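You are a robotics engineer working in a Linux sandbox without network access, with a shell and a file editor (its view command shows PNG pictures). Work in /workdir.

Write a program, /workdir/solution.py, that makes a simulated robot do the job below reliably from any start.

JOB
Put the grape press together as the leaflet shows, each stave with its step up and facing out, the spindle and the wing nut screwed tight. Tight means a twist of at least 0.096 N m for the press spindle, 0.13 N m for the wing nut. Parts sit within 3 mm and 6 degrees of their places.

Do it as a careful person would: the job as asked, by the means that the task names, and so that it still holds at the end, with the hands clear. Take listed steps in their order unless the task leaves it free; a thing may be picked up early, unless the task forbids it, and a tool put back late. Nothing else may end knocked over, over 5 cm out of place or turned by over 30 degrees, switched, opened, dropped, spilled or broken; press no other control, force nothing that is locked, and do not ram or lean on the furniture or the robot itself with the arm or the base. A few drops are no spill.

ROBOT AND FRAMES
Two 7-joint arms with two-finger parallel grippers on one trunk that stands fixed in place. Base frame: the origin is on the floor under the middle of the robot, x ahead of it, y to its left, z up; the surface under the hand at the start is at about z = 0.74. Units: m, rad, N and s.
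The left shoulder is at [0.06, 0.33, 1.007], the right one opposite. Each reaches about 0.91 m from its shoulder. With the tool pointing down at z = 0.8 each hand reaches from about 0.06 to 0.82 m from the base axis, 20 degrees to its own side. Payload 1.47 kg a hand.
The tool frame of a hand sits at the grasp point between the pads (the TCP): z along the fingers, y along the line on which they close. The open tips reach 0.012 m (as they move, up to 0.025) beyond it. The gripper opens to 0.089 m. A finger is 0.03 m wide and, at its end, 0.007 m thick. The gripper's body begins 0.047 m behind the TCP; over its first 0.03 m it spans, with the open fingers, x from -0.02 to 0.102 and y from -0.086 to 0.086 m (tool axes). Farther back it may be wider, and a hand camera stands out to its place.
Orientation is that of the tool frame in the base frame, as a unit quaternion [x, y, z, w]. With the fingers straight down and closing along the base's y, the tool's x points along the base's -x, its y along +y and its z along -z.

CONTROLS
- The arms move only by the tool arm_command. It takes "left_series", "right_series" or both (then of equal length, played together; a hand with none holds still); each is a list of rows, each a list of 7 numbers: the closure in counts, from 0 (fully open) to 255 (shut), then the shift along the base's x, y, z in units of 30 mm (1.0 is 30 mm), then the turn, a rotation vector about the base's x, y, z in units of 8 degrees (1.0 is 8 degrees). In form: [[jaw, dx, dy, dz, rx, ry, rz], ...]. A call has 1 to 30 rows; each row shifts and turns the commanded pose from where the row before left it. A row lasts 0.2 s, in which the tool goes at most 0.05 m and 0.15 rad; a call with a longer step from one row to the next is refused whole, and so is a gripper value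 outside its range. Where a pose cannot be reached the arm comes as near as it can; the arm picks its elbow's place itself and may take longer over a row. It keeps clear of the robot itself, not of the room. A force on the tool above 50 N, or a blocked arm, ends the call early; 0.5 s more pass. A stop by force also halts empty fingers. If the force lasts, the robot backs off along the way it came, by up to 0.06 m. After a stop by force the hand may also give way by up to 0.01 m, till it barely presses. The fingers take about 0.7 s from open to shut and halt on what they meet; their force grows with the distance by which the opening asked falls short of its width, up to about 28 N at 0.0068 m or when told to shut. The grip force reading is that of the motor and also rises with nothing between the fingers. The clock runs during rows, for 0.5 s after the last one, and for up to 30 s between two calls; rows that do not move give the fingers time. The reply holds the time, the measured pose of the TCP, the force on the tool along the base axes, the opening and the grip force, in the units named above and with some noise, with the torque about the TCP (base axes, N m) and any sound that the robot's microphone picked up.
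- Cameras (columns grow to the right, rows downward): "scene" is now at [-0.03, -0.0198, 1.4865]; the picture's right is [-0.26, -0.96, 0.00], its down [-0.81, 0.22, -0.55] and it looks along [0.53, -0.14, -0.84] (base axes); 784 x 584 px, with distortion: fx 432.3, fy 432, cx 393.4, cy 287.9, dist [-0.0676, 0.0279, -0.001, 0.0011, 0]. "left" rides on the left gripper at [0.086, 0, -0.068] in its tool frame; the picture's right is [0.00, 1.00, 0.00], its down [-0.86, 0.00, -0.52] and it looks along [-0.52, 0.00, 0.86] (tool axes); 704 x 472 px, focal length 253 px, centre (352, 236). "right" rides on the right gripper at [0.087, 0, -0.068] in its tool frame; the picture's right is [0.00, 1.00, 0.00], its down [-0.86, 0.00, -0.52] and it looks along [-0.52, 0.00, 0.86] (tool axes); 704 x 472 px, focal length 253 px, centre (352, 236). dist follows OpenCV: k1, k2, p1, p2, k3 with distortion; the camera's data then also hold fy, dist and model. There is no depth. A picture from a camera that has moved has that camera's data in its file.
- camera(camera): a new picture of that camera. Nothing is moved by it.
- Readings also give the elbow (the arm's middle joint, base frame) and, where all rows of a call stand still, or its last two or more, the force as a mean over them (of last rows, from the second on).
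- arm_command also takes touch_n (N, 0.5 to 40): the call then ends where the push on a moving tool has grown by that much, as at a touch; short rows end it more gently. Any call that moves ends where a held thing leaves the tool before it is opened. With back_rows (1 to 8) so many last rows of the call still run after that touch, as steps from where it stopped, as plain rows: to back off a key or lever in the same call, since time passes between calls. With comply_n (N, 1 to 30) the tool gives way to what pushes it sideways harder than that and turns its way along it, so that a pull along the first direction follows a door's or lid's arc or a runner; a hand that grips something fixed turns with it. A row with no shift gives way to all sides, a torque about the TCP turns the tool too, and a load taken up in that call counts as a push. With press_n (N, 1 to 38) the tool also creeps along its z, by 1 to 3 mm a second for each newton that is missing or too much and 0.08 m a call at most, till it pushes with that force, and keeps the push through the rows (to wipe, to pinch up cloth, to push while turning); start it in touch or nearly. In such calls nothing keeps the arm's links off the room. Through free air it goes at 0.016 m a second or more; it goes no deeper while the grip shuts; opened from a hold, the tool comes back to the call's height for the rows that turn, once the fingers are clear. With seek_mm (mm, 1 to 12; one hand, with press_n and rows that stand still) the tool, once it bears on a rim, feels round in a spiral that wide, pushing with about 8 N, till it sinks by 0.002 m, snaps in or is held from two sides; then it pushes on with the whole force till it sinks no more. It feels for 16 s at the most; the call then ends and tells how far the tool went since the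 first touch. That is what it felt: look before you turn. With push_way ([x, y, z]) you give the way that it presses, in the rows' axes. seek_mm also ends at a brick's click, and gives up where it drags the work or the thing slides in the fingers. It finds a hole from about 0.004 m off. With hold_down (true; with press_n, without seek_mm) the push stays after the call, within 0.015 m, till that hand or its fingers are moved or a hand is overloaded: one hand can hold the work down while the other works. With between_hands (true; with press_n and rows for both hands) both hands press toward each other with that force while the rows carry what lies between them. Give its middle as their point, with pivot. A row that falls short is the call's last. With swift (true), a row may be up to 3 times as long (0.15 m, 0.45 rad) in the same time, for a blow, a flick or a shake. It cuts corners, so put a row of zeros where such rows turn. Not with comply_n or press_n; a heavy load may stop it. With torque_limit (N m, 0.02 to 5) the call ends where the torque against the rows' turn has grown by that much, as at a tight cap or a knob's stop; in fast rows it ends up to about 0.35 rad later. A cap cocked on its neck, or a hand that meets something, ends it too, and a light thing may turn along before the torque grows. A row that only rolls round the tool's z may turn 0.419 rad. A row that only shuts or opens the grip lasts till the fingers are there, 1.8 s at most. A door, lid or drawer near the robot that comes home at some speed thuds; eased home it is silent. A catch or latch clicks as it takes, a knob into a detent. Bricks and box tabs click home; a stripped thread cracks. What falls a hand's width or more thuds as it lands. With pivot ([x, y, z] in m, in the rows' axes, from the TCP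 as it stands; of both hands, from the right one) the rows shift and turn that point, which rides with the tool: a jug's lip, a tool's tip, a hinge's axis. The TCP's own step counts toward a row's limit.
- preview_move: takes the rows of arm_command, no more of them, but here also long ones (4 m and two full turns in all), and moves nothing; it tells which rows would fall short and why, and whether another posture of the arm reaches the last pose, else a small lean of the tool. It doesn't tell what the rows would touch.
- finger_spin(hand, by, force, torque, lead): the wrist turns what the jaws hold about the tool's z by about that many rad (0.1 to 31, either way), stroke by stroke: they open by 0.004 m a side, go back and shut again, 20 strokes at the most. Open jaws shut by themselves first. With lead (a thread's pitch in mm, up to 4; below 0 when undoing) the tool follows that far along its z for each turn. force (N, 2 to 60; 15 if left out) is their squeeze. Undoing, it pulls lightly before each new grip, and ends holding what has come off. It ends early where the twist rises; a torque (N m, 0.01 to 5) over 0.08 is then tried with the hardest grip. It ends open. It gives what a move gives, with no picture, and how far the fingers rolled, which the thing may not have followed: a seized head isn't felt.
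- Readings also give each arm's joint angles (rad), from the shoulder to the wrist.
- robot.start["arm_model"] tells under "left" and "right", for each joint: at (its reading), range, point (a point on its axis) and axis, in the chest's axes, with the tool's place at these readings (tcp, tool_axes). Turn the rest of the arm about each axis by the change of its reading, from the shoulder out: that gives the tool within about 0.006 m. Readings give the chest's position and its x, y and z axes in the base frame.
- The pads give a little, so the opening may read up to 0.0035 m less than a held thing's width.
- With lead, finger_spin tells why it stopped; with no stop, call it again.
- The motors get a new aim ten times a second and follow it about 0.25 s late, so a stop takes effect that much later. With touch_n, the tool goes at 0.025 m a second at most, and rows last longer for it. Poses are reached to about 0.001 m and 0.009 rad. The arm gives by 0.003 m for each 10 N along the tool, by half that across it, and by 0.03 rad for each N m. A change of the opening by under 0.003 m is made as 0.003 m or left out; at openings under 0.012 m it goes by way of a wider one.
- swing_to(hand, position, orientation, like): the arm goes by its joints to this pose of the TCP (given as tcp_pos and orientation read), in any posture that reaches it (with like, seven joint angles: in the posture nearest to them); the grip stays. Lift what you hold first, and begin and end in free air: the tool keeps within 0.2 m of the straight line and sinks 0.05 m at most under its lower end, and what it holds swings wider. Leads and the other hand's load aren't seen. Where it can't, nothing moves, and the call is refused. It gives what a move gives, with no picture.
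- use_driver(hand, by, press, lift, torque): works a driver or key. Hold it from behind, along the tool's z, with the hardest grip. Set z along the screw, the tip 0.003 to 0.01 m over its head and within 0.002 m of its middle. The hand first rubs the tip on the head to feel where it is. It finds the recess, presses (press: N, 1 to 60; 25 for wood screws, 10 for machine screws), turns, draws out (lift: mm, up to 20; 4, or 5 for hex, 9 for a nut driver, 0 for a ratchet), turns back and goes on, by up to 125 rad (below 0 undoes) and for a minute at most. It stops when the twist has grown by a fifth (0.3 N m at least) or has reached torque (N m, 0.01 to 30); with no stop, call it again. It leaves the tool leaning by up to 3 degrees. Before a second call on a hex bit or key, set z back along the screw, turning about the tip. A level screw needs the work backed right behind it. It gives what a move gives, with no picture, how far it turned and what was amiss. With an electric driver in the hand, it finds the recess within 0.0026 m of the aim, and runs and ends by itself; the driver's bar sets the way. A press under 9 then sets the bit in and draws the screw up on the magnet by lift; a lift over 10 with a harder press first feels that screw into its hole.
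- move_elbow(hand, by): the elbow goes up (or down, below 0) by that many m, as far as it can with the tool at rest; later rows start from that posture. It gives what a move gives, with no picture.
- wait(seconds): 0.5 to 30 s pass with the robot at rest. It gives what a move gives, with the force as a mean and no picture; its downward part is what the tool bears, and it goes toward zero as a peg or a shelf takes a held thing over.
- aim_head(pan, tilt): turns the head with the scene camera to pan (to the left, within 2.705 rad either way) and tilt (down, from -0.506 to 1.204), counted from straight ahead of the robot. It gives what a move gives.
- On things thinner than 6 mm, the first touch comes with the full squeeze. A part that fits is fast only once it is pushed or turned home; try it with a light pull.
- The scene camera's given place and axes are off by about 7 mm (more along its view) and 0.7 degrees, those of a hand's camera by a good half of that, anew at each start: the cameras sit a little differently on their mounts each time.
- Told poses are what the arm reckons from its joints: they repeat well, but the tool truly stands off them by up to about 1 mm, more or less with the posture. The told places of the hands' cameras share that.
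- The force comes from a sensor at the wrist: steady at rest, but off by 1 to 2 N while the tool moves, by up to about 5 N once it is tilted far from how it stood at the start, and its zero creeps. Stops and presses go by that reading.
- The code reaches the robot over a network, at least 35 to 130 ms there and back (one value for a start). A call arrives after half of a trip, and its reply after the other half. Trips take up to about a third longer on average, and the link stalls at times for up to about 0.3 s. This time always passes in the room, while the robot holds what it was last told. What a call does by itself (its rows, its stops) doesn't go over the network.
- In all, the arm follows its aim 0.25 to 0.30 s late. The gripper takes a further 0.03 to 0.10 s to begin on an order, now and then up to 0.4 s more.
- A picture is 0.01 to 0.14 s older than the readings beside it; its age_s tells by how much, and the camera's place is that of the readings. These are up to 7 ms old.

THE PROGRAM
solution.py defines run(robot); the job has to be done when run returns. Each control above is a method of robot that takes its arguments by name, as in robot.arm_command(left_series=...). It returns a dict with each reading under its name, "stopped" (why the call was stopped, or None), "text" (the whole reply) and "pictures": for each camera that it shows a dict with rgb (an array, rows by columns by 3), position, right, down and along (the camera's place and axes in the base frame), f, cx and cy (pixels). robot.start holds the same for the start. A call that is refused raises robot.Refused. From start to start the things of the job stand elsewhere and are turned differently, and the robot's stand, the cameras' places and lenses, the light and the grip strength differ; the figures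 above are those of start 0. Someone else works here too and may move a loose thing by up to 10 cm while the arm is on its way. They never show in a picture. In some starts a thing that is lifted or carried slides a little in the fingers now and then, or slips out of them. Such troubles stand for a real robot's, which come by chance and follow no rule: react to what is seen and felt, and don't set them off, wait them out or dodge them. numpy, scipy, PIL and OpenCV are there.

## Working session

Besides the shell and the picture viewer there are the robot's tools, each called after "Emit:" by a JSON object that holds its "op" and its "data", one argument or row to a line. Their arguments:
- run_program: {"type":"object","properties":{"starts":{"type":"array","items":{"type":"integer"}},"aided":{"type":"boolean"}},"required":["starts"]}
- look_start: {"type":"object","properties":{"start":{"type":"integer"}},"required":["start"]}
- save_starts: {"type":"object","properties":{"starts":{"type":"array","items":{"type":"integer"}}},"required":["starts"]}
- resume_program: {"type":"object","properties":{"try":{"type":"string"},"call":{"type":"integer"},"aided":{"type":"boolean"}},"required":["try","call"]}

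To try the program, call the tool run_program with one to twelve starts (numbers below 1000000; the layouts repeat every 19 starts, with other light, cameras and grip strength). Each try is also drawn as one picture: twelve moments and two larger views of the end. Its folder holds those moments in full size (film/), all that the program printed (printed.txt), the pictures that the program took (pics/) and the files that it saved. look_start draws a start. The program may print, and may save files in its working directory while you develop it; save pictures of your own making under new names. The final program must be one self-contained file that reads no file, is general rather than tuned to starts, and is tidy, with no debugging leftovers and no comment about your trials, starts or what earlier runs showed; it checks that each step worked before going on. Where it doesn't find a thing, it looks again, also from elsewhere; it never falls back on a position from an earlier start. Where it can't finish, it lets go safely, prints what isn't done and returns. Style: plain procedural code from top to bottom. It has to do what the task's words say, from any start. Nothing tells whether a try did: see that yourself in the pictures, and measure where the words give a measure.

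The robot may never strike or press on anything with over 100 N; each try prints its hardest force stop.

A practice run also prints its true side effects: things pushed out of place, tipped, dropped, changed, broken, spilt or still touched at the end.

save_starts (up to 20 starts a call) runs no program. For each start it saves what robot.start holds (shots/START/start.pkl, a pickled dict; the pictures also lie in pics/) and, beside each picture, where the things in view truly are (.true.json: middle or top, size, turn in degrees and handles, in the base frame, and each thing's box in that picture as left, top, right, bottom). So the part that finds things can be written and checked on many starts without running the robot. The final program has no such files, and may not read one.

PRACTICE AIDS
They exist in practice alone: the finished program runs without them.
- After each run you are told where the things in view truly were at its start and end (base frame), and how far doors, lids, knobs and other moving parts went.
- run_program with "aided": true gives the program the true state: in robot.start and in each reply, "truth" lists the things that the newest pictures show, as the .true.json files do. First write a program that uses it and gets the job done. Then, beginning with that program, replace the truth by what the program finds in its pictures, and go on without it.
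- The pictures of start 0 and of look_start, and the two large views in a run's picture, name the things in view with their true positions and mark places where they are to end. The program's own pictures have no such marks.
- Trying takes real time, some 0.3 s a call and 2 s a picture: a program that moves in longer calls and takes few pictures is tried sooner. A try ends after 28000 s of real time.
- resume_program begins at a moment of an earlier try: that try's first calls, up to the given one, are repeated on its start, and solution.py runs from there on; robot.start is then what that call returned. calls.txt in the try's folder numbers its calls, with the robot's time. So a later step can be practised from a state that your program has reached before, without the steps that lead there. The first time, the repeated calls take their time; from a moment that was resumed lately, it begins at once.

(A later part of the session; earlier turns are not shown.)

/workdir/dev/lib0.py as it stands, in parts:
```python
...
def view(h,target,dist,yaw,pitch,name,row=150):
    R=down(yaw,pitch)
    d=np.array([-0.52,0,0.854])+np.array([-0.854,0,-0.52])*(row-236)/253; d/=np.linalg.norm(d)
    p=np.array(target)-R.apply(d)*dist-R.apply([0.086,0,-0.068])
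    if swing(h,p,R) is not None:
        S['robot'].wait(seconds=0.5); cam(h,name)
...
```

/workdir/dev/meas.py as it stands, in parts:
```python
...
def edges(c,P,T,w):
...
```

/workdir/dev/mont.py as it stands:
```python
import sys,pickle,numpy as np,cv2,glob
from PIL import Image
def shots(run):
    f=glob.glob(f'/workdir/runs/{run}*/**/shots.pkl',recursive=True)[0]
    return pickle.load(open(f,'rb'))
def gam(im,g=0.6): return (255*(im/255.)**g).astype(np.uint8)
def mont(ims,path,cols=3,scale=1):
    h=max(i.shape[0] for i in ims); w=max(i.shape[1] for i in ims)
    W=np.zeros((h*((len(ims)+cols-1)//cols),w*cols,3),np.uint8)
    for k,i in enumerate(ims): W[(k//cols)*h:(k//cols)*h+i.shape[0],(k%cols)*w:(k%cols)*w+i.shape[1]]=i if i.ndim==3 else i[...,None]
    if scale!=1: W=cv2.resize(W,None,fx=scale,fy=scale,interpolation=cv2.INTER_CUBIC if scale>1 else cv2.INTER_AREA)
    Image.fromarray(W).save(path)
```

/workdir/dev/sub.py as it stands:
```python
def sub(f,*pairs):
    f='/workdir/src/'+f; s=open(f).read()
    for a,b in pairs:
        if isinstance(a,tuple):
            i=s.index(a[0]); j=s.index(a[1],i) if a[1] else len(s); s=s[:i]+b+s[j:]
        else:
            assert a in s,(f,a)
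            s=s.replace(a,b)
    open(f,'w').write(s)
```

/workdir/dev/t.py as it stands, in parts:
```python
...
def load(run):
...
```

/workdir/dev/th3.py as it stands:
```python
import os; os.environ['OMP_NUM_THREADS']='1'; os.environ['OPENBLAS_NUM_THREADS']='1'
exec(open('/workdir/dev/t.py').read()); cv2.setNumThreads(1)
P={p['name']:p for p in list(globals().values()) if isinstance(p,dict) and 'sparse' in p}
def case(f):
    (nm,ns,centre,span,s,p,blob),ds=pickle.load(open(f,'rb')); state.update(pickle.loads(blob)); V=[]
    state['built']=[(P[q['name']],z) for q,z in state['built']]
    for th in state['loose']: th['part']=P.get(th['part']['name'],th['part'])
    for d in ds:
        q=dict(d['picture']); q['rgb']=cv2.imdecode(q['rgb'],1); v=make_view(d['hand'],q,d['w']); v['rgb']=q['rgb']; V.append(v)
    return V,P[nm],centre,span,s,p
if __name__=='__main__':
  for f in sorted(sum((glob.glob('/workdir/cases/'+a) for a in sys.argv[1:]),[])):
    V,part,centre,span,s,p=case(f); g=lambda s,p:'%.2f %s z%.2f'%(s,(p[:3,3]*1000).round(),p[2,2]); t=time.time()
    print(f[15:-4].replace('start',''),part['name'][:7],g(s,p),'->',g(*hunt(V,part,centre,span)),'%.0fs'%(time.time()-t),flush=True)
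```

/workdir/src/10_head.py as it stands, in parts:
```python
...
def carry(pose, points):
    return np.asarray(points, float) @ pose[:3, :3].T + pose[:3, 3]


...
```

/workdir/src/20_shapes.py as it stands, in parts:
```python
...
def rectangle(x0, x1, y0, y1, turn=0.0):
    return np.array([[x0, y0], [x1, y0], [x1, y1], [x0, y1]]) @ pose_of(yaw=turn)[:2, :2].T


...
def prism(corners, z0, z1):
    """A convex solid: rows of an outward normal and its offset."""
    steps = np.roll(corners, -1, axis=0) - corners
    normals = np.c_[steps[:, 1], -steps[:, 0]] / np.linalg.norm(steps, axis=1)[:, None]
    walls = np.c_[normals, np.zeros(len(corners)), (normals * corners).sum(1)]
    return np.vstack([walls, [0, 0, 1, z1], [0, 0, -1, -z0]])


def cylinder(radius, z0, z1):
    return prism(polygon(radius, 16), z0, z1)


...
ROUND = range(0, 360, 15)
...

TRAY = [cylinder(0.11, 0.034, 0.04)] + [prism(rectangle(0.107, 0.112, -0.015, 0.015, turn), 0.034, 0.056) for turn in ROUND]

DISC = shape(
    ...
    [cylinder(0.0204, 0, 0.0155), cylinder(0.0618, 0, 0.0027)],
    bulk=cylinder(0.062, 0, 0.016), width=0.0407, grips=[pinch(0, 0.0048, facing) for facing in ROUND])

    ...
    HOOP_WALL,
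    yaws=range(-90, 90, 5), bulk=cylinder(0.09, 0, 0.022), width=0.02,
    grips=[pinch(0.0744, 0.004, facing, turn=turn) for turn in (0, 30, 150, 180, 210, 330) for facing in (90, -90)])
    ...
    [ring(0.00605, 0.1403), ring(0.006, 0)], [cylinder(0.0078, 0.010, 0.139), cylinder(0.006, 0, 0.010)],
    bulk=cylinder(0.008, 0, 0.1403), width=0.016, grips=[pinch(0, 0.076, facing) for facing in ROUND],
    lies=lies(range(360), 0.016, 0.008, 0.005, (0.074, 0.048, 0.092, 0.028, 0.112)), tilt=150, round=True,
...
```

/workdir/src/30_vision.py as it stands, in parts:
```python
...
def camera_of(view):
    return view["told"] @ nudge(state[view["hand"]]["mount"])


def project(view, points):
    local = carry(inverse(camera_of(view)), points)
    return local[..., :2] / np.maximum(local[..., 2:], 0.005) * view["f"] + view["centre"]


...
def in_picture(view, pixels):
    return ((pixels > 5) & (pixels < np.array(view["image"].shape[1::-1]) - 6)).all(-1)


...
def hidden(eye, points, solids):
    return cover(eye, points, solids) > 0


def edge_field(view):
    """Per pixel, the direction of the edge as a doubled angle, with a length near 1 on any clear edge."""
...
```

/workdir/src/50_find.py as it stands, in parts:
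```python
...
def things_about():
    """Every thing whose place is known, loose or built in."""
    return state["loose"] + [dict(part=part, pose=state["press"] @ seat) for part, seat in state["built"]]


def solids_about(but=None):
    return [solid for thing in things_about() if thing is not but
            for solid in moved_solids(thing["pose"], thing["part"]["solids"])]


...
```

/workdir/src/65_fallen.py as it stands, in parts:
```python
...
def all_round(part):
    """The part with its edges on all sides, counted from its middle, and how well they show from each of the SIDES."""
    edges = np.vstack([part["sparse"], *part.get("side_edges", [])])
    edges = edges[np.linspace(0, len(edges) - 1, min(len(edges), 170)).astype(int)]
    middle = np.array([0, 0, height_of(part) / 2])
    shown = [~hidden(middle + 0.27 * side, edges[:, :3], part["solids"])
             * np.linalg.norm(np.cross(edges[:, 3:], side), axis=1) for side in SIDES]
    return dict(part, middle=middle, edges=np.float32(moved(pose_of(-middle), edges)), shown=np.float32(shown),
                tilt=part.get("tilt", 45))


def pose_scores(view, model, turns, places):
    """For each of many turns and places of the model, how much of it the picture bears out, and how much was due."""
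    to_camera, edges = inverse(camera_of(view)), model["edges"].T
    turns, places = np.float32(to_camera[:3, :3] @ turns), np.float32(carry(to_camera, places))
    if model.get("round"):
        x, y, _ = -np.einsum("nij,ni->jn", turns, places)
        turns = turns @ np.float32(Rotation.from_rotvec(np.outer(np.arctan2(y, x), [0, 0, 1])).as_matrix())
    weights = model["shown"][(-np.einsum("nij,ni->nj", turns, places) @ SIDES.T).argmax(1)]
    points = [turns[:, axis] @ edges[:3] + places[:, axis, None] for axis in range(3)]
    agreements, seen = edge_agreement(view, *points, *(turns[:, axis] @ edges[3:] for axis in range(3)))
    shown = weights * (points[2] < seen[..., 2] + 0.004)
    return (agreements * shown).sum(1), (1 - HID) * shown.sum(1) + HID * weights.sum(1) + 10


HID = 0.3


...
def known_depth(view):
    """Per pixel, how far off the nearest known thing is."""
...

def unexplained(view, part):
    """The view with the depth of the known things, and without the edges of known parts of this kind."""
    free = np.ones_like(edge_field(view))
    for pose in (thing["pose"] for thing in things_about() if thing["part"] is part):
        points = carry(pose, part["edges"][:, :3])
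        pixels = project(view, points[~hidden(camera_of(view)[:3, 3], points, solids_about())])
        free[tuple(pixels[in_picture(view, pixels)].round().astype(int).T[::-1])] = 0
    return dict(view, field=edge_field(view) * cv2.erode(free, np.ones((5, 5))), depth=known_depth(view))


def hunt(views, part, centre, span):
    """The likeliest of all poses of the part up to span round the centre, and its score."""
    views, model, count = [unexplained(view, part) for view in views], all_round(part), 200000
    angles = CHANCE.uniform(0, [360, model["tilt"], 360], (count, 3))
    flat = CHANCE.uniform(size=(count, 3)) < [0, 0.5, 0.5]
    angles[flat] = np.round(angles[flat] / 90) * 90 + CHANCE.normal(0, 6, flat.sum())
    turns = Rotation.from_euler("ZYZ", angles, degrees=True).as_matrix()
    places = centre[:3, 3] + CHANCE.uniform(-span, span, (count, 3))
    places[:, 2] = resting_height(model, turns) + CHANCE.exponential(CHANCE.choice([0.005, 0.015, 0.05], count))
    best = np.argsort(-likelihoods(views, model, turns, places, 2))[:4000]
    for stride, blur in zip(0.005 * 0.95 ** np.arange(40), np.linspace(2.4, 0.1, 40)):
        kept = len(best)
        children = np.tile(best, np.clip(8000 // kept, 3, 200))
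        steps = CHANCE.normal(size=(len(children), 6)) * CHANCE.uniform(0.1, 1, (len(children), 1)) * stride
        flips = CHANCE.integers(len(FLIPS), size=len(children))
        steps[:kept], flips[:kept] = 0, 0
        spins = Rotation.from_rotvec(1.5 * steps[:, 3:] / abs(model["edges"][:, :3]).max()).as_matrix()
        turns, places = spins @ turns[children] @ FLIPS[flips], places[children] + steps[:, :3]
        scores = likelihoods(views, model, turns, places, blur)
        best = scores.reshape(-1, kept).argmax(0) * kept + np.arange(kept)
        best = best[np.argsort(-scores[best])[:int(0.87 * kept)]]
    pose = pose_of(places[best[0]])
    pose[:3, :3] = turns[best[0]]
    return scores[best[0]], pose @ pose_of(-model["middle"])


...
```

View /workdir/pics/m.png

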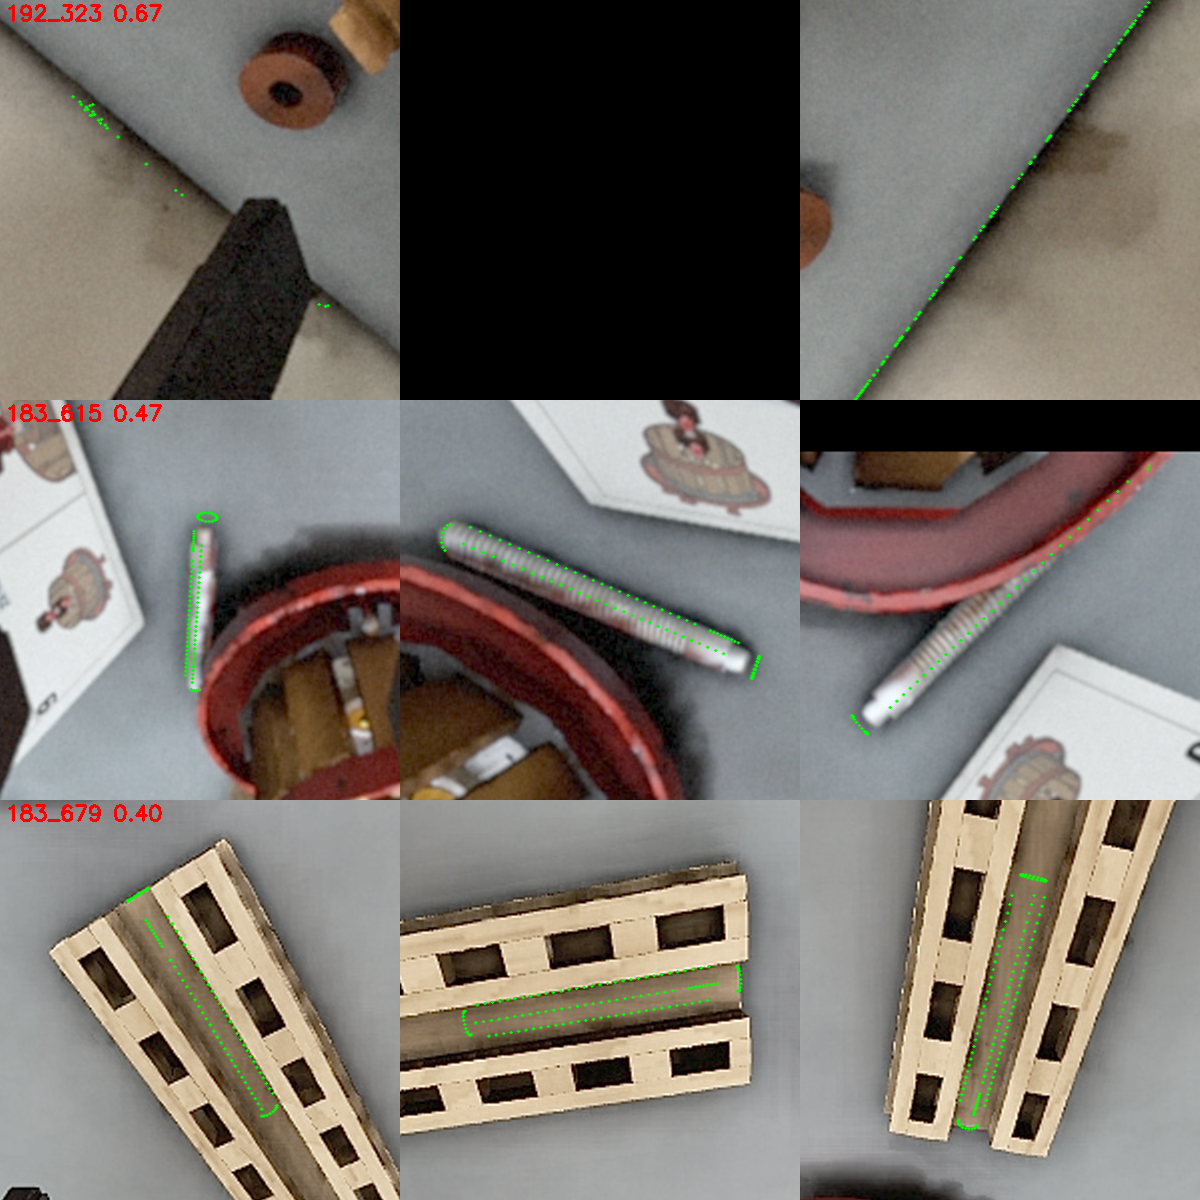

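```bash
cd /workdir && cat > dev/t64.py <<'E'
exec(open('/workdir/dev/t.py').read())
ims=[]
for f in sorted(glob.glob('/workdir/runs/04[56]*/dev.pkl'))[::2]:
    D=pickle.load(open(f,'rb')); d=[v for v in D['views'] if 'survey' in v['who'] or 'overviews' in v['who']]
    d=[v for v in d if v['hand']=='right'][0]; rgb=cv2.imdecode(d['picture']['rgb'],1); del D
    im=cv2.GaussianBlur(255*(np.float32(rgb)/255)**0.7,(0,0),1.0)
    w=(im[...,0]-im[...,2])/(im.sum(2)+30)
    c=np.zeros_like(rgb); c[:]=(0,0,90); c[w>0]=(90,90,90); c[w>0.03]=(0,160,0); c[w>0.06]=(255,255,0); c[w>0.09]=(255,0,0)
    ims.append(np.vstack([cv2.resize(gam(rgb,0.7),(300,200)),cv2.resize(c,(300,200))]))
cv2.imwrite('/workdir/pics/m.png',np.vstack([np.hstack(ims[i:i+4]) for i in (0,4,8)])[...,::-1])
E
python dev/t64.py
```

```text
(no output)
```

View /workdir/pics/m.png

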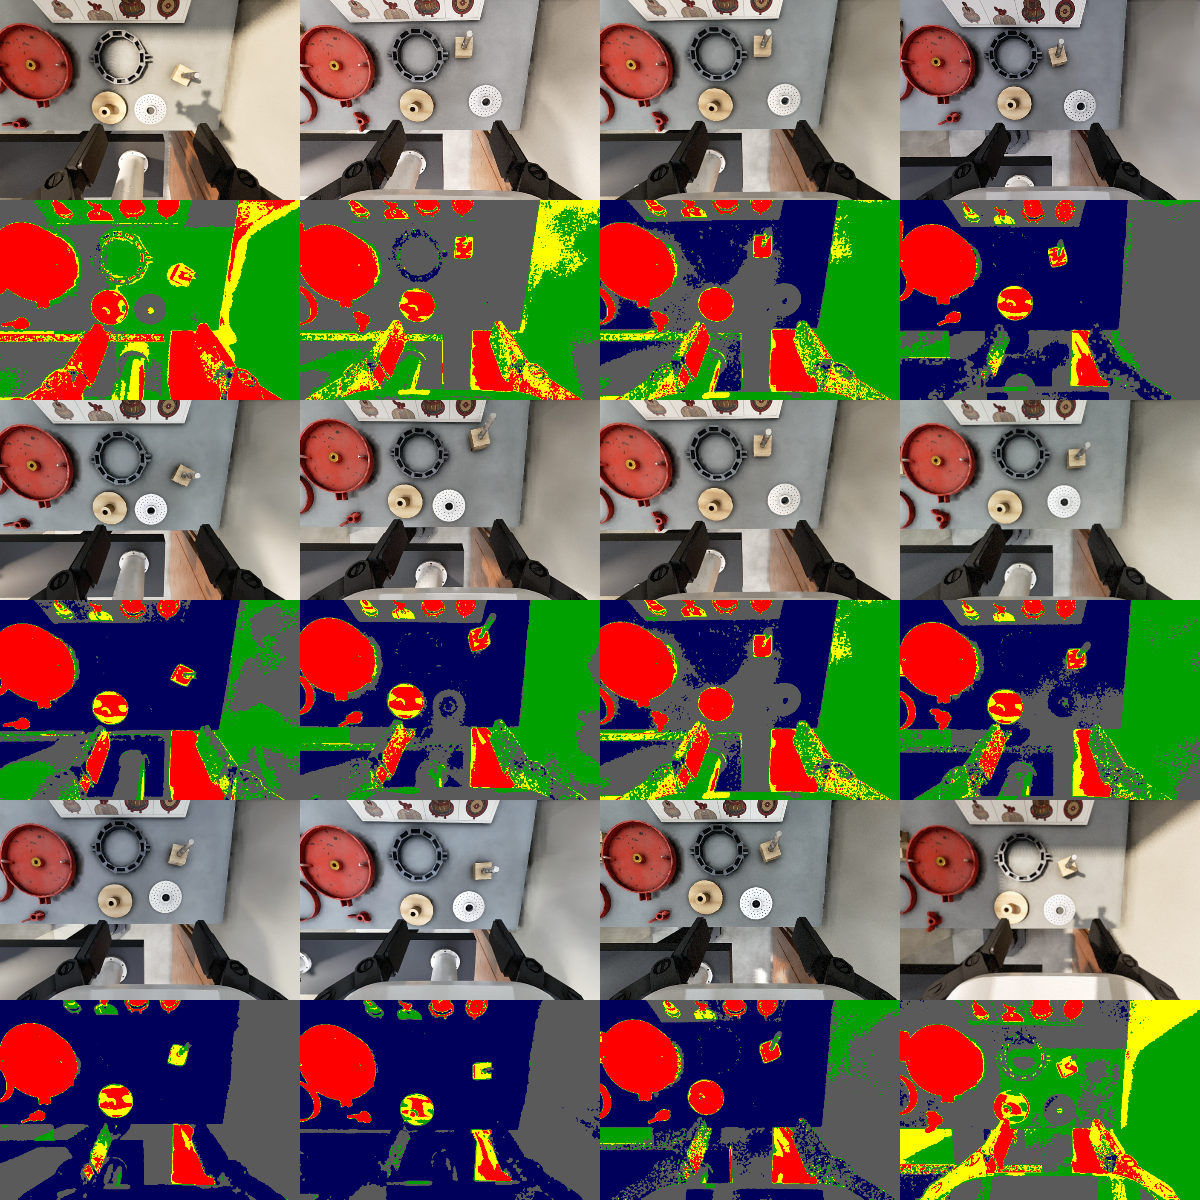

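```bash
cd /workdir && cat > /tmp/e.py <<'E'
exec(open('/workdir/dev/sub.py').read())
sub('65_fallen.py',
 (('def unexplained(','def hunt('),'''def unexplained(view, part):
    """The view with the depth of the known things, and only with edges that may belong to a lost part of this kind."""
    colours = cv2.GaussianBlur(view["image"], (0, 0), 1)
    warmth = (colours[..., 0] - colours[..., 2]) / (colours.sum(2) + 30)
    free = cv2.dilate(np.float32((warmth < np.median(warmth) + 0.045) == ("steel" in part)), np.ones((9, 9)))
    for pose in (thing["pose"] for thing in things_about() if thing["part"] is part):
        points = carry(pose, part["edges"][:, :3])
        pixels = project(view, points[~hidden(camera_of(view)[:3, 3], points, solids_about())])
        free[tuple(pixels[in_picture(view, pixels)].round().astype(int).T[::-1])] = 0
    return dict(view, field=edge_field(view) * cv2.erode(free, np.ones((5, 5)))[..., None], depth=known_depth(view))


'''),
 ('''    shown = [~hidden(middle + 0.27 * side, edges[:, :3], part["solids"])
''','''    shown = [~hidden(middle + 0.27 * side, edges[:, :3], part["solids"]) * (side[2] > 0.35 or "lies" in part)
'''),
 ('''(1 - HID) * shown.sum(1) + HID * weights.sum(1) + 10


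HID = 0.3
''','''0.7 * shown.sum(1) + 0.3 * weights.sum(1) + 10
'''))
sub('20_shapes.py',
 ('''TRAY = [cylinder(0.11, 0.034, 0.04)] + [prism(rectangle(0.107, 0.112, -0.015, 0.015, turn), 0.034, 0.056) for turn in ROUND]
''','''TRAY = [prism(rectangle(0.107, 0.112, -0.015, 0.015, turn), 0.034, 0.056) for turn in ROUND]
TRAY += [cylinder(0.11, 0.034, 0.04)]
'''),
 ('''width=0.0407, grips=''','''steel=True, width=0.0407, grips='''),
 ('''bulk=cylinder(0.09, 0, 0.022), width=0.02,''','''bulk=cylinder(0.09, 0, 0.022), steel=True, width=0.02,'''),
 ('''bulk=cylinder(0.008, 0, 0.1403), width=0.016,''','''bulk=cylinder(0.008, 0, 0.1403), steel=True, width=0.016,'''))
E
python /tmp/e.py; (python dev/th3.py 'T*' > /tmp/a.txt 2>&1 &  python dev/th3.py 'F*' > /tmp/b.txt 2>&1; wait); cat /tmp/a.txt; echo; cat /tmp/b.txt
```

```text
T_040_13_151 wing nu 0.76 [314. -42. 741.] z1.00 -> 0.76 [314. -42. 741.] z1.00 18s
T_040_13_182 spindle 0.55 [ 541. -264.  747.] z0.00 -> 0.56 [ 541. -264.  748.] z-0.00 15s
T_040_13_218 spindle 0.54 [ 323. -436.  748.] z0.00 -> 0.54 [ 323. -435.  748.] z0.01 14s
T_040_13_273 stave 0.59 [463.  69. 741.] z1.00 -> 0.57 [462.  69. 741.] z1.00 15s
T_040_13_308 top hoo 0.82 [338. 142. 741.] z1.00 -> 0.82 [338. 142. 740.] z1.00 13s
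T_041_166_606 top hoo 0.78 [259.  72. 753.] z0.99 -> 0.78 [259.  72. 753.] z0.99 12s
T_044_171_429 stave 0.36 [511. -12. 774.] z-0.17 -> 0.61 [551.  -9. 771.] z0.42 14s
T_044_171_447 stave 0.60 [552. -10. 771.] z0.42 -> 0.58 [552. -10. 771.] z0.42 13s
T_045_165_477 stave 0.73 [440.  13. 749.] z-0.01 -> 0.76 [440.  13. 748.] z0.00 12s
T_045_165_589 top hoo 0.59 [469. -64. 813.] z0.95 -> 0.65 [469. -64. 813.] z0.95 11s
T_045_176_1122 stave 0.68 [ 386. -456.  746.] z0.01 -> 0.67 [ 386. -456.  746.] z0.01 19s
T_045_176_718 stave 0.61 [ 384. -276.  757.] z-0.05 -> 0.60 [ 384. -276.  757.] z-0.04 18s
T_046_183_579 spindle 0.33 [597. -83. 876.] z-0.80 -> 0.38 [675. -35. 752.] z-0.03 16s
T_046_183_597 spindle 0.35 [ 699. -108.  744.] z0.27 -> 0.42 [675. -34. 747.] z0.03 16s
T_046_183_615 spindle 0.45 [674. -40. 753.] z-0.05 -> 0.44 [673. -40. 754.] z-0.06 15s
T_046_183_624 spindle 0.35 [675. -35. 750.] z-0.01 -> 0.41 [675. -35. 755.] z-0.06 9s
T_046_192_172 pocket  0.39 [ 612. -144.  800.] z0.98 -> 0.79 [ 612. -140.  780.] z1.00 9s

F_045_176_394 stave 0.45 [ 422. -195.  780.] z1.00 -> 0.30 [ 451. -150.  749.] z0.40 15s
F_045_176_412 stave 0.51 [ 460. -207.  780.] z1.00 -> 0.31 [ 491. -212.  746.] z0.52 16s
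F_045_176_475 stave 0.38 [ 516. -222.  783.] z0.96 -> 0.29 [ 563. -223.  834.] z-0.51 15s
F_045_176_511 stave 0.40 [ 591. -493.  798.] z-0.47 -> 0.25 [ 629. -503.  782.] z-0.02 15s
F_046_183_588 spindle 0.33 [620. -21. 903.] z-0.83 -> 0.23 [624.  -6. 743.] z0.28 14s
F_046_183_633 spindle 0.29 [513. -79. 899.] z-0.83 -> 0.28 [304.  31. 743.] z0.01 14s
F_046_183_651 spindle 0.30 [ 435. -264.  859.] z-0.83 -> 0.27 [ 306. -276.  744.] z0.00 14s
F_046_183_670 spindle 0.37 [612. 253. 762.] z0.05 -> 0.33 [670. 107. 752.] z-0.02 15s
F_046_183_679 spindle 0.38 [612. 254. 769.] z-0.04 -> 0.34 [597. 251. 752.] z0.02 16s
F_046_183_697 spindle 0.37 [597. 114. 772.] z-0.07 -> 0.32 [597. 250. 748.] z0.02 12s
F_046_183_716 spindle 0.32 [ 706. -520.  749.] z-0.01 -> 0.31 [ 706. -520.  749.] z-0.01 12s
F_046_183_753 spindle 0.36 [615. 274. 763.] z0.04 -> 0.34 [615. 419. 752.] z0.01 11s
F_046_192_247 pocket  0.30 [504.  98. 729.] z1.00 -> 0.29 [503.  98. 735.] z0.99 10s
F_046_192_323 pocket  0.51 [875. 180. 775.] z0.74 -> 0.26 [871. 178. 761.] z0.90 14s
```

```bash
cd /workdir && ls && wc -l src/*.py && cat src/10_head.py src/20_shapes.py
```

```text
build.sh
cases
dev
old
pics
runs
shots
solution.py
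src
start0
   81 src/10_head.py
  208 src/20_shapes.py
  192 src/30_vision.py
  181 src/40_motion.py
  172 src/50_find.py
  265 src/60_handle.py
  166 src/65_fallen.py
  226 src/70_job.py
  113 src/99_hook.py
 1604 total
"""Puts the grape press together in the order of its leaflet.

Parts are found by fitting their edges in the pictures of the hand cameras, and are set in by feel.
Lengths are in metres and angles in degrees. A pose is a 4 x 4 matrix in the base frame; a part's own
frame lies in the middle of its underside, with z up.
"""
import cv2
import numpy as np
from scipy.spatial.transform import Rotation

robot = None
state = {}


class Trouble(Exception):
    """A step went wrong."""


def attempt(step, *arguments):
    """Runs a step. Gives what went wrong, or None."""
    try:
        step(*arguments)
    except Trouble as trouble:
        return str(trouble)
    return None


# ---------------------------------------------------------------- poses

def pose_of(place=(0, 0, 0), yaw=0.0, pitch=0.0, roll=0.0):
    pose = np.eye(4)
    pose[:3, :3] = Rotation.from_euler("ZYX", [yaw, pitch, roll], degrees=True).as_matrix()
    pose[:3, 3] = place
    return pose


def nudge(step):
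    """The pose for a shift and a rotation vector, six numbers in all."""
    pose = pose_of(step[:3])
    pose[:3, :3] = Rotation.from_rotvec(step[3:]).as_matrix()
    return pose


def shifted(pose, x=0.0, y=0.0, z=0.0):
    return pose_of((x, y, z)) @ pose


def aim(place, facing, lean=0.0):
    """A tool pose with the fingers down and the camera toward facing; with lean the fingers point that way too."""
    return pose_of(place, facing, -lean) @ np.diag([1, -1, -1, 1])


def carry(pose, points):
    return np.asarray(points, float) @ pose[:3, :3].T + pose[:3, 3]


def inverse(pose):
    return np.linalg.inv(pose)


def yaw_of(pose):
    return np.degrees(np.arctan2(pose[1, 0], pose[0, 0]))


def tilt_of(pose):
    return np.degrees(np.arccos(min(1.0, abs(pose[2, 2]))))


def wrap(angle, period=360.0):
    return (angle + period / 2) % period - period / 2


def heading(angle):
    return np.array([np.cos(np.radians(angle)), np.sin(np.radians(angle)), 0.0])


def apart(a, b):
    """The level distance between two poses."""
    return np.linalg.norm(a[:2, 3] - b[:2, 3])


# ---------------------------------------------------------------- shapes of the parts

def polygon(apothem, sides=0, x=0.0, y=0.0, turn=0.0):
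    """Corners of a regular polygon with a side facing along x; without a number of sides, of a circle."""
    sides = sides or max(12, int(apothem * 3000))
    angles = (np.arange(sides) + 0.5) * 2 * np.pi / sides + np.radians(turn)
    return np.c_[np.cos(angles), np.sin(angles)] * apothem / np.cos(np.pi / sides) + [x, y]


def rectangle(x0, x1, y0, y1, turn=0.0):
    return np.array([[x0, y0], [x1, y0], [x1, y1], [x0, y1]]) @ pose_of(yaw=turn)[:2, :2].T


def line(a, b):
    """Samples of a straight edge: rows of a point and the direction there."""
    a, b = np.array(a, float), np.array(b, float)
    length = np.linalg.norm(b - a)
    count = max(1, int(length / 0.002))
    along = (np.arange(count)[:, None] + 1) / (count + 1)
    return np.c_[a + along * (b - a), np.tile((b - a) / length, (count, 1))]


def outline(corners, z):
    return np.vstack([line([*a, z], [*b, z]) for a, b in zip(corners, np.roll(corners, -1, axis=0))])


def ring(radius, z, sides=0, **where):
    return outline(polygon(radius, sides, **where), z)


def prism(corners, z0, z1):
    """A convex solid: rows of an outward normal and its offset."""
    steps = np.roll(corners, -1, axis=0) - corners
    normals = np.c_[steps[:, 1], -steps[:, 0]] / np.linalg.norm(steps, axis=1)[:, None]
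    walls = np.c_[normals, np.zeros(len(corners)), (normals * corners).sum(1)]
    return np.vstack([walls, [0, 0, 1, z1], [0, 0, -1, -z0]])


def cylinder(radius, z0, z1):
    return prism(polygon(radius, 16), z0, z1)


def moved(pose, edges):
    return np.c_[carry(pose, edges[:, :3]), edges[:, 3:] @ pose[:3, :3].T]


def moved_solids(pose, solids):
    result = []
    for solid in solids:
        normals = solid[:, :3] @ pose[:3, :3].T
        result.append(np.c_[normals, solid[:, 3] + normals @ pose[:3, 3]])
    return result


def shape(name, edges, solids=(), yaws=(0,), **facts):
    """A part: its edges, a thinned set of them for searching, the solids that can hide them, and its turns."""
    thinned = [edge[np.linspace(0, len(edge) - 1, min(len(edge), 28)).astype(int)] for edge in edges]
    return dict(name=name, edges=np.vstack(edges), sparse=np.vstack(thinned), solids=list(solids), yaws=list(yaws),
                groups=edges, **facts)


def height_of(part):
    return part["bulk"][-2, 3]


def joined(name, members):
    """One shape of several parts, each with its pose."""
    return shape(name, [moved(pose, part["edges"]) for part, pose in members],
                 [solid for part, pose in members for solid in moved_solids(pose, part["solids"])])


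def pinch(x, z, facing, lean=0.0, turn=0.0):
    """A grip, as the pose of the point between the fingertips in the part's frame."""
    return pose_of(yaw=turn) @ aim((x, 0, z), facing, lean)


def lies(turns, width, radius, depth, heights, lean=30, slant=0):
    """Ways for a part to lie, each with the turn that brings its underside to x, that radius from its axis.

    The fingers reach past the axis by depth. The first grip leans, so that the part can be raised to within slant.
    """
    grips = [aim((heights[0], 0, 0.015 * np.sin(np.radians(lean)) - depth), 0, -lean)]
    grips += [aim((z, 0, -depth), facing) for z in heights for facing in (0, 180)]
    grips = [pose_of(pitch=-90) @ grip for grip in grips]
    return [dict(turn=pose_of(yaw=turn), width=width, radius=radius, slant=slant, grips=grips) for turn in turns]


def flanks(radius, z0, z1):
    """The outline of a cylinder that is seen from x."""
    return np.vstack([line([0, y, z0], [0, y, z1]) for y in (radius, -radius)])


# A part's bulk is the room that it takes. Its width is the opening of the jaws that hold it by one of its grips.
# Its echoes are the shifts that make it look nearly the same.
# Its side edges are those that show when it lies on a side; those of a round part are given as seen from x.
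ROUND = range(0, 360, 15)

BASE = shape(
    "press base",
    [ring(0.11185, 0.056), ring(0.10705, 0.056), ring(0.0138, 0.056), ring(0.0063, 0.056),
     ring(0.0024, 0.0695, y=0.0892), ring(0.0024, 0.0695, y=-0.0892)],
    bulk=cylinder(0.115, 0, 0.07))

TRAY = [prism(rectangle(0.107, 0.112, -0.015, 0.015, turn), 0.034, 0.056) for turn in ROUND]
TRAY += [cylinder(0.11, 0.034, 0.04)]

DISC = shape(
    "drain disc",
    [ring(0.0618, 0.0027), ring(0.0204, 0.0155), ring(0.0152, 0.0155)],
    [cylinder(0.0204, 0, 0.0155), cylinder(0.0618, 0, 0.0027)],
    bulk=cylinder(0.062, 0, 0.016), steel=True, width=0.0407, grips=[pinch(0, 0.0048, facing) for facing in ROUND])

HOOP_WALL = [prism(rectangle(0.0643, 0.0845, -0.021, 0.021, turn), 0, 0.022) for turn in range(0, 360, 30)]
EARS = shape(
    "ears",
    [np.vstack([line([x, side * 0.086, 0.022], [x, side * 0.101, 0.022]) for x in (-0.0105, -0.0045, 0.0045, 0.0105)])
     for side in (-1, 1)], HOOP_WALL)
POCKET_HOOP = shape(
    "pocket hoop",
    [ring(0.0845, 0.022, 12), ring(0.0643, 0.022, 12), EARS["edges"],
     np.vstack([outline(rectangle(0.0675, 0.0805, -0.0145, 0.0145, turn), 0.022) for turn in range(0, 360, 30)])],
    HOOP_WALL,
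    yaws=range(-90, 90, 5), bulk=cylinder(0.09, 0, 0.022), steel=True, width=0.02,
    grips=[pinch(0.0744, 0.004, facing, turn=turn) for turn in (0, 30, 150, 180, 210, 330) for facing in (90, -90)])

STAVE_BODY, STAVE_TENON = rectangle(-0.00555, 0.00555, -0.01366, 0.01366), rectangle(-0.0056, 0.0009, -0.0116, 0.0116)
STAVE = shape(
    "stave",
    [outline(STAVE_TENON, 0.105), outline(STAVE_BODY, 0.0868), outline(STAVE_BODY, 0),
     np.vstack([line([*corner, 0], [*corner, 0.085]) for corner in STAVE_BODY]),
     np.vstack([line([*corner, 0.087], [*corner, 0.104]) for corner in STAVE_TENON])],
    [prism(STAVE_BODY, 0, 0.0868), prism(STAVE_TENON, 0.08, 0.105)],
    bulk=prism(STAVE_BODY, 0, 0.105), width=0.0118,
    grips=[pinch(0, 0.065, facing, lean) for lean in (0, 8, -8) for facing in (90, -90)],
    lies=lies((0, 180), 0.0273, 0.0056, 0.0027, (0.065, 0.04, 0.018))
    + lies((90, 270), 0.0111, 0.0137, 0.008, (0.065, 0.04, 0.018)), tilt=150)

TOP_HOOP = shape(
    "top hoop",
    [ring(0.0802, 0.020), ring(0.0772, 0.020), ring(0.0802, 0.0025), ring(0.077, 0.0018)],
    [prism(rectangle(0.0775, 0.0805, -0.008, 0.008, turn), 0, 0.020) for turn in range(0, 360, 10)],
    bulk=cylinder(0.081, 0, 0.02), width=0.004,
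    grips=[pinch(0.0785, 0.009, facing, turn=turn) for turn in ROUND for facing in (90, -90)])

SPINDLE = shape(
    "spindle",
    [ring(0.00605, 0.1403), ring(0.006, 0)], [cylinder(0.0078, 0.010, 0.139), cylinder(0.006, 0, 0.010)],
    bulk=cylinder(0.008, 0, 0.1403), steel=True, width=0.016, grips=[pinch(0, 0.076, facing) for facing in ROUND],
    lies=lies(range(360), 0.016, 0.008, 0.005, (0.074, 0.048, 0.092, 0.028, 0.112)), tilt=150, round=True,
    berth=0.06, side_edges=[flanks(0.008, 0.012, 0.135)[::2], line([0.008, 0, 0.01], [0.008, 0, 0.028]),
                [[0.008, 0, z, 0, 1, 0] for z in np.arange(0.034, 0.135, 0.004)]])

STAND = shape(
    "spindle's stand",
    [ring(0.026, 0.0465, 4), ring(0.0088, 0.0465), ring(0.00605, 0.1473)],
    [cylinder(0.008, 0, 0.145)], yaws=range(-45, 45, 6), bulk=cylinder(0.035, 0, 0.148))

EMPTY_STAND = shape("empty stand", [ring(0.026, 0.0465, 4)], bulk=cylinder(0.035, 0, 0.047))

PLATE = shape(
    "pressing plate",
    [ring(0.063, 0.014), ring(0.019, 0.056), ring(0.0088, 0.056)],
    [cylinder(0.019, 0, 0.056), cylinder(0.063, 0, 0.014)],
    bulk=cylinder(0.063, 0, 0.056), width=0.036, grips=[pinch(0, 0.038, facing) for facing in ROUND])

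BLOCK = shape(
    "block",
    [ring(0.025, 0.0283), ring(0.0093, 0.0283), ring(0.025, 0.0)], [cylinder(0.025, 0, 0.0283)],
    bulk=cylinder(0.025, 0, 0.0283), width=0.05,
    grips=[pinch(0, 0.014, facing, lean) for facing in ROUND for lean in (22, 32)],
    lies=lies(range(360), 0.05, 0.025, 0.01, (0.014,), 10, 25), tilt=95, round=True,
    side_edges=[flanks(0.025, 0, 0.0283), ring(0.0093, 0)])


def wings(*corners):
    """Edges on both faces of both wings of the nut, along these corners."""
    return np.vstack([line([end * x0, y, z0], [end * x1, y, z1]) for end in (1, -1) for y in (0.0037, -0.0037)
                      for (x0, z0), (x1, z1) in zip(corners, corners[1:])])


NUT = shape(
    "wing nut",
    [ring(0.01417, 0.0252), ring(0.0088, 0.0252), ring(0.0208, 0.0023),
     wings((0.016, 0.0264), (0.027, 0.0376), (0.037, 0.0364))],
    [cylinder(0.0142, 0, 0.0252)] + [prism(rectangle(x0, 0.038, -0.0037, 0.0037, turn), 0.008, z1)
                                     for x0, z1 in ((0.014, 0.026), (0.024, 0.032)) for turn in (0, 180)],
    yaws=range(-90, 90, 10), bulk=cylinder(0.04, 0, 0.038), width=0.0278,
    grips=[pinch(0, 0.008, facing) for facing in (-22.5, 157.5)],
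    lies=lies((90, 270), 0.076, 0.0208, 0.002, (0.031,), 10, 25), tilt=135,
    side_edges=[ring(0.0208, 0)[::2], ring(0.0088, 0),
                wings((0.014, 0.007), (0.031, 0.012), (0.038, 0.031), (0.036, 0.0366))[::2]])

# The space behind the press, on its right, that is left to the sloping leaflet.
LEAFLET = np.array([[-0.866, 0, 0.5, -0.11], [0, 1, 0, -0.04], [0, -1, 0, 0.48]])

SLOTS = [pose_of((x, y, 0.0054)) for x in (0.03, -0.03) for y in np.arange(-2.5, 3) * 0.05]


def rack_with(slots):
    """The rack with staves in these slots."""
    rails = [rectangle(0.0129, 0.0471, -0.1502, 0.1502, turn) for turn in (0, 180)]
    edges = [outline(rail, 0.0258) for rail in rails]
    edges += [np.vstack([moved(SLOTS[slot], outline(corners, z)) for slot in slots[half::2]])
              for corners, z in ((STAVE_TENON, 0.105), (STAVE_BODY, 0.0868)) for half in range(min(2, len(slots)))]
    solids = [solid for slot in slots for solid in moved_solids(SLOTS[slot], STAVE["solids"])]
    return shape("stave rack", edges, solids + [prism(rail, 0, 0.0258) for rail in rails], yaws=range(90, 270, 2),
                 bulk=prism(rectangle(-0.048, 0.048, -0.151, 0.151), 0, 0.111 if slots else 0.026),
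                 echoes=[pose_of((x, y, 0)) for x in (0, -0.06, 0.06) for y in (0, -0.05, 0.05, -0.1, 0.1)])
```

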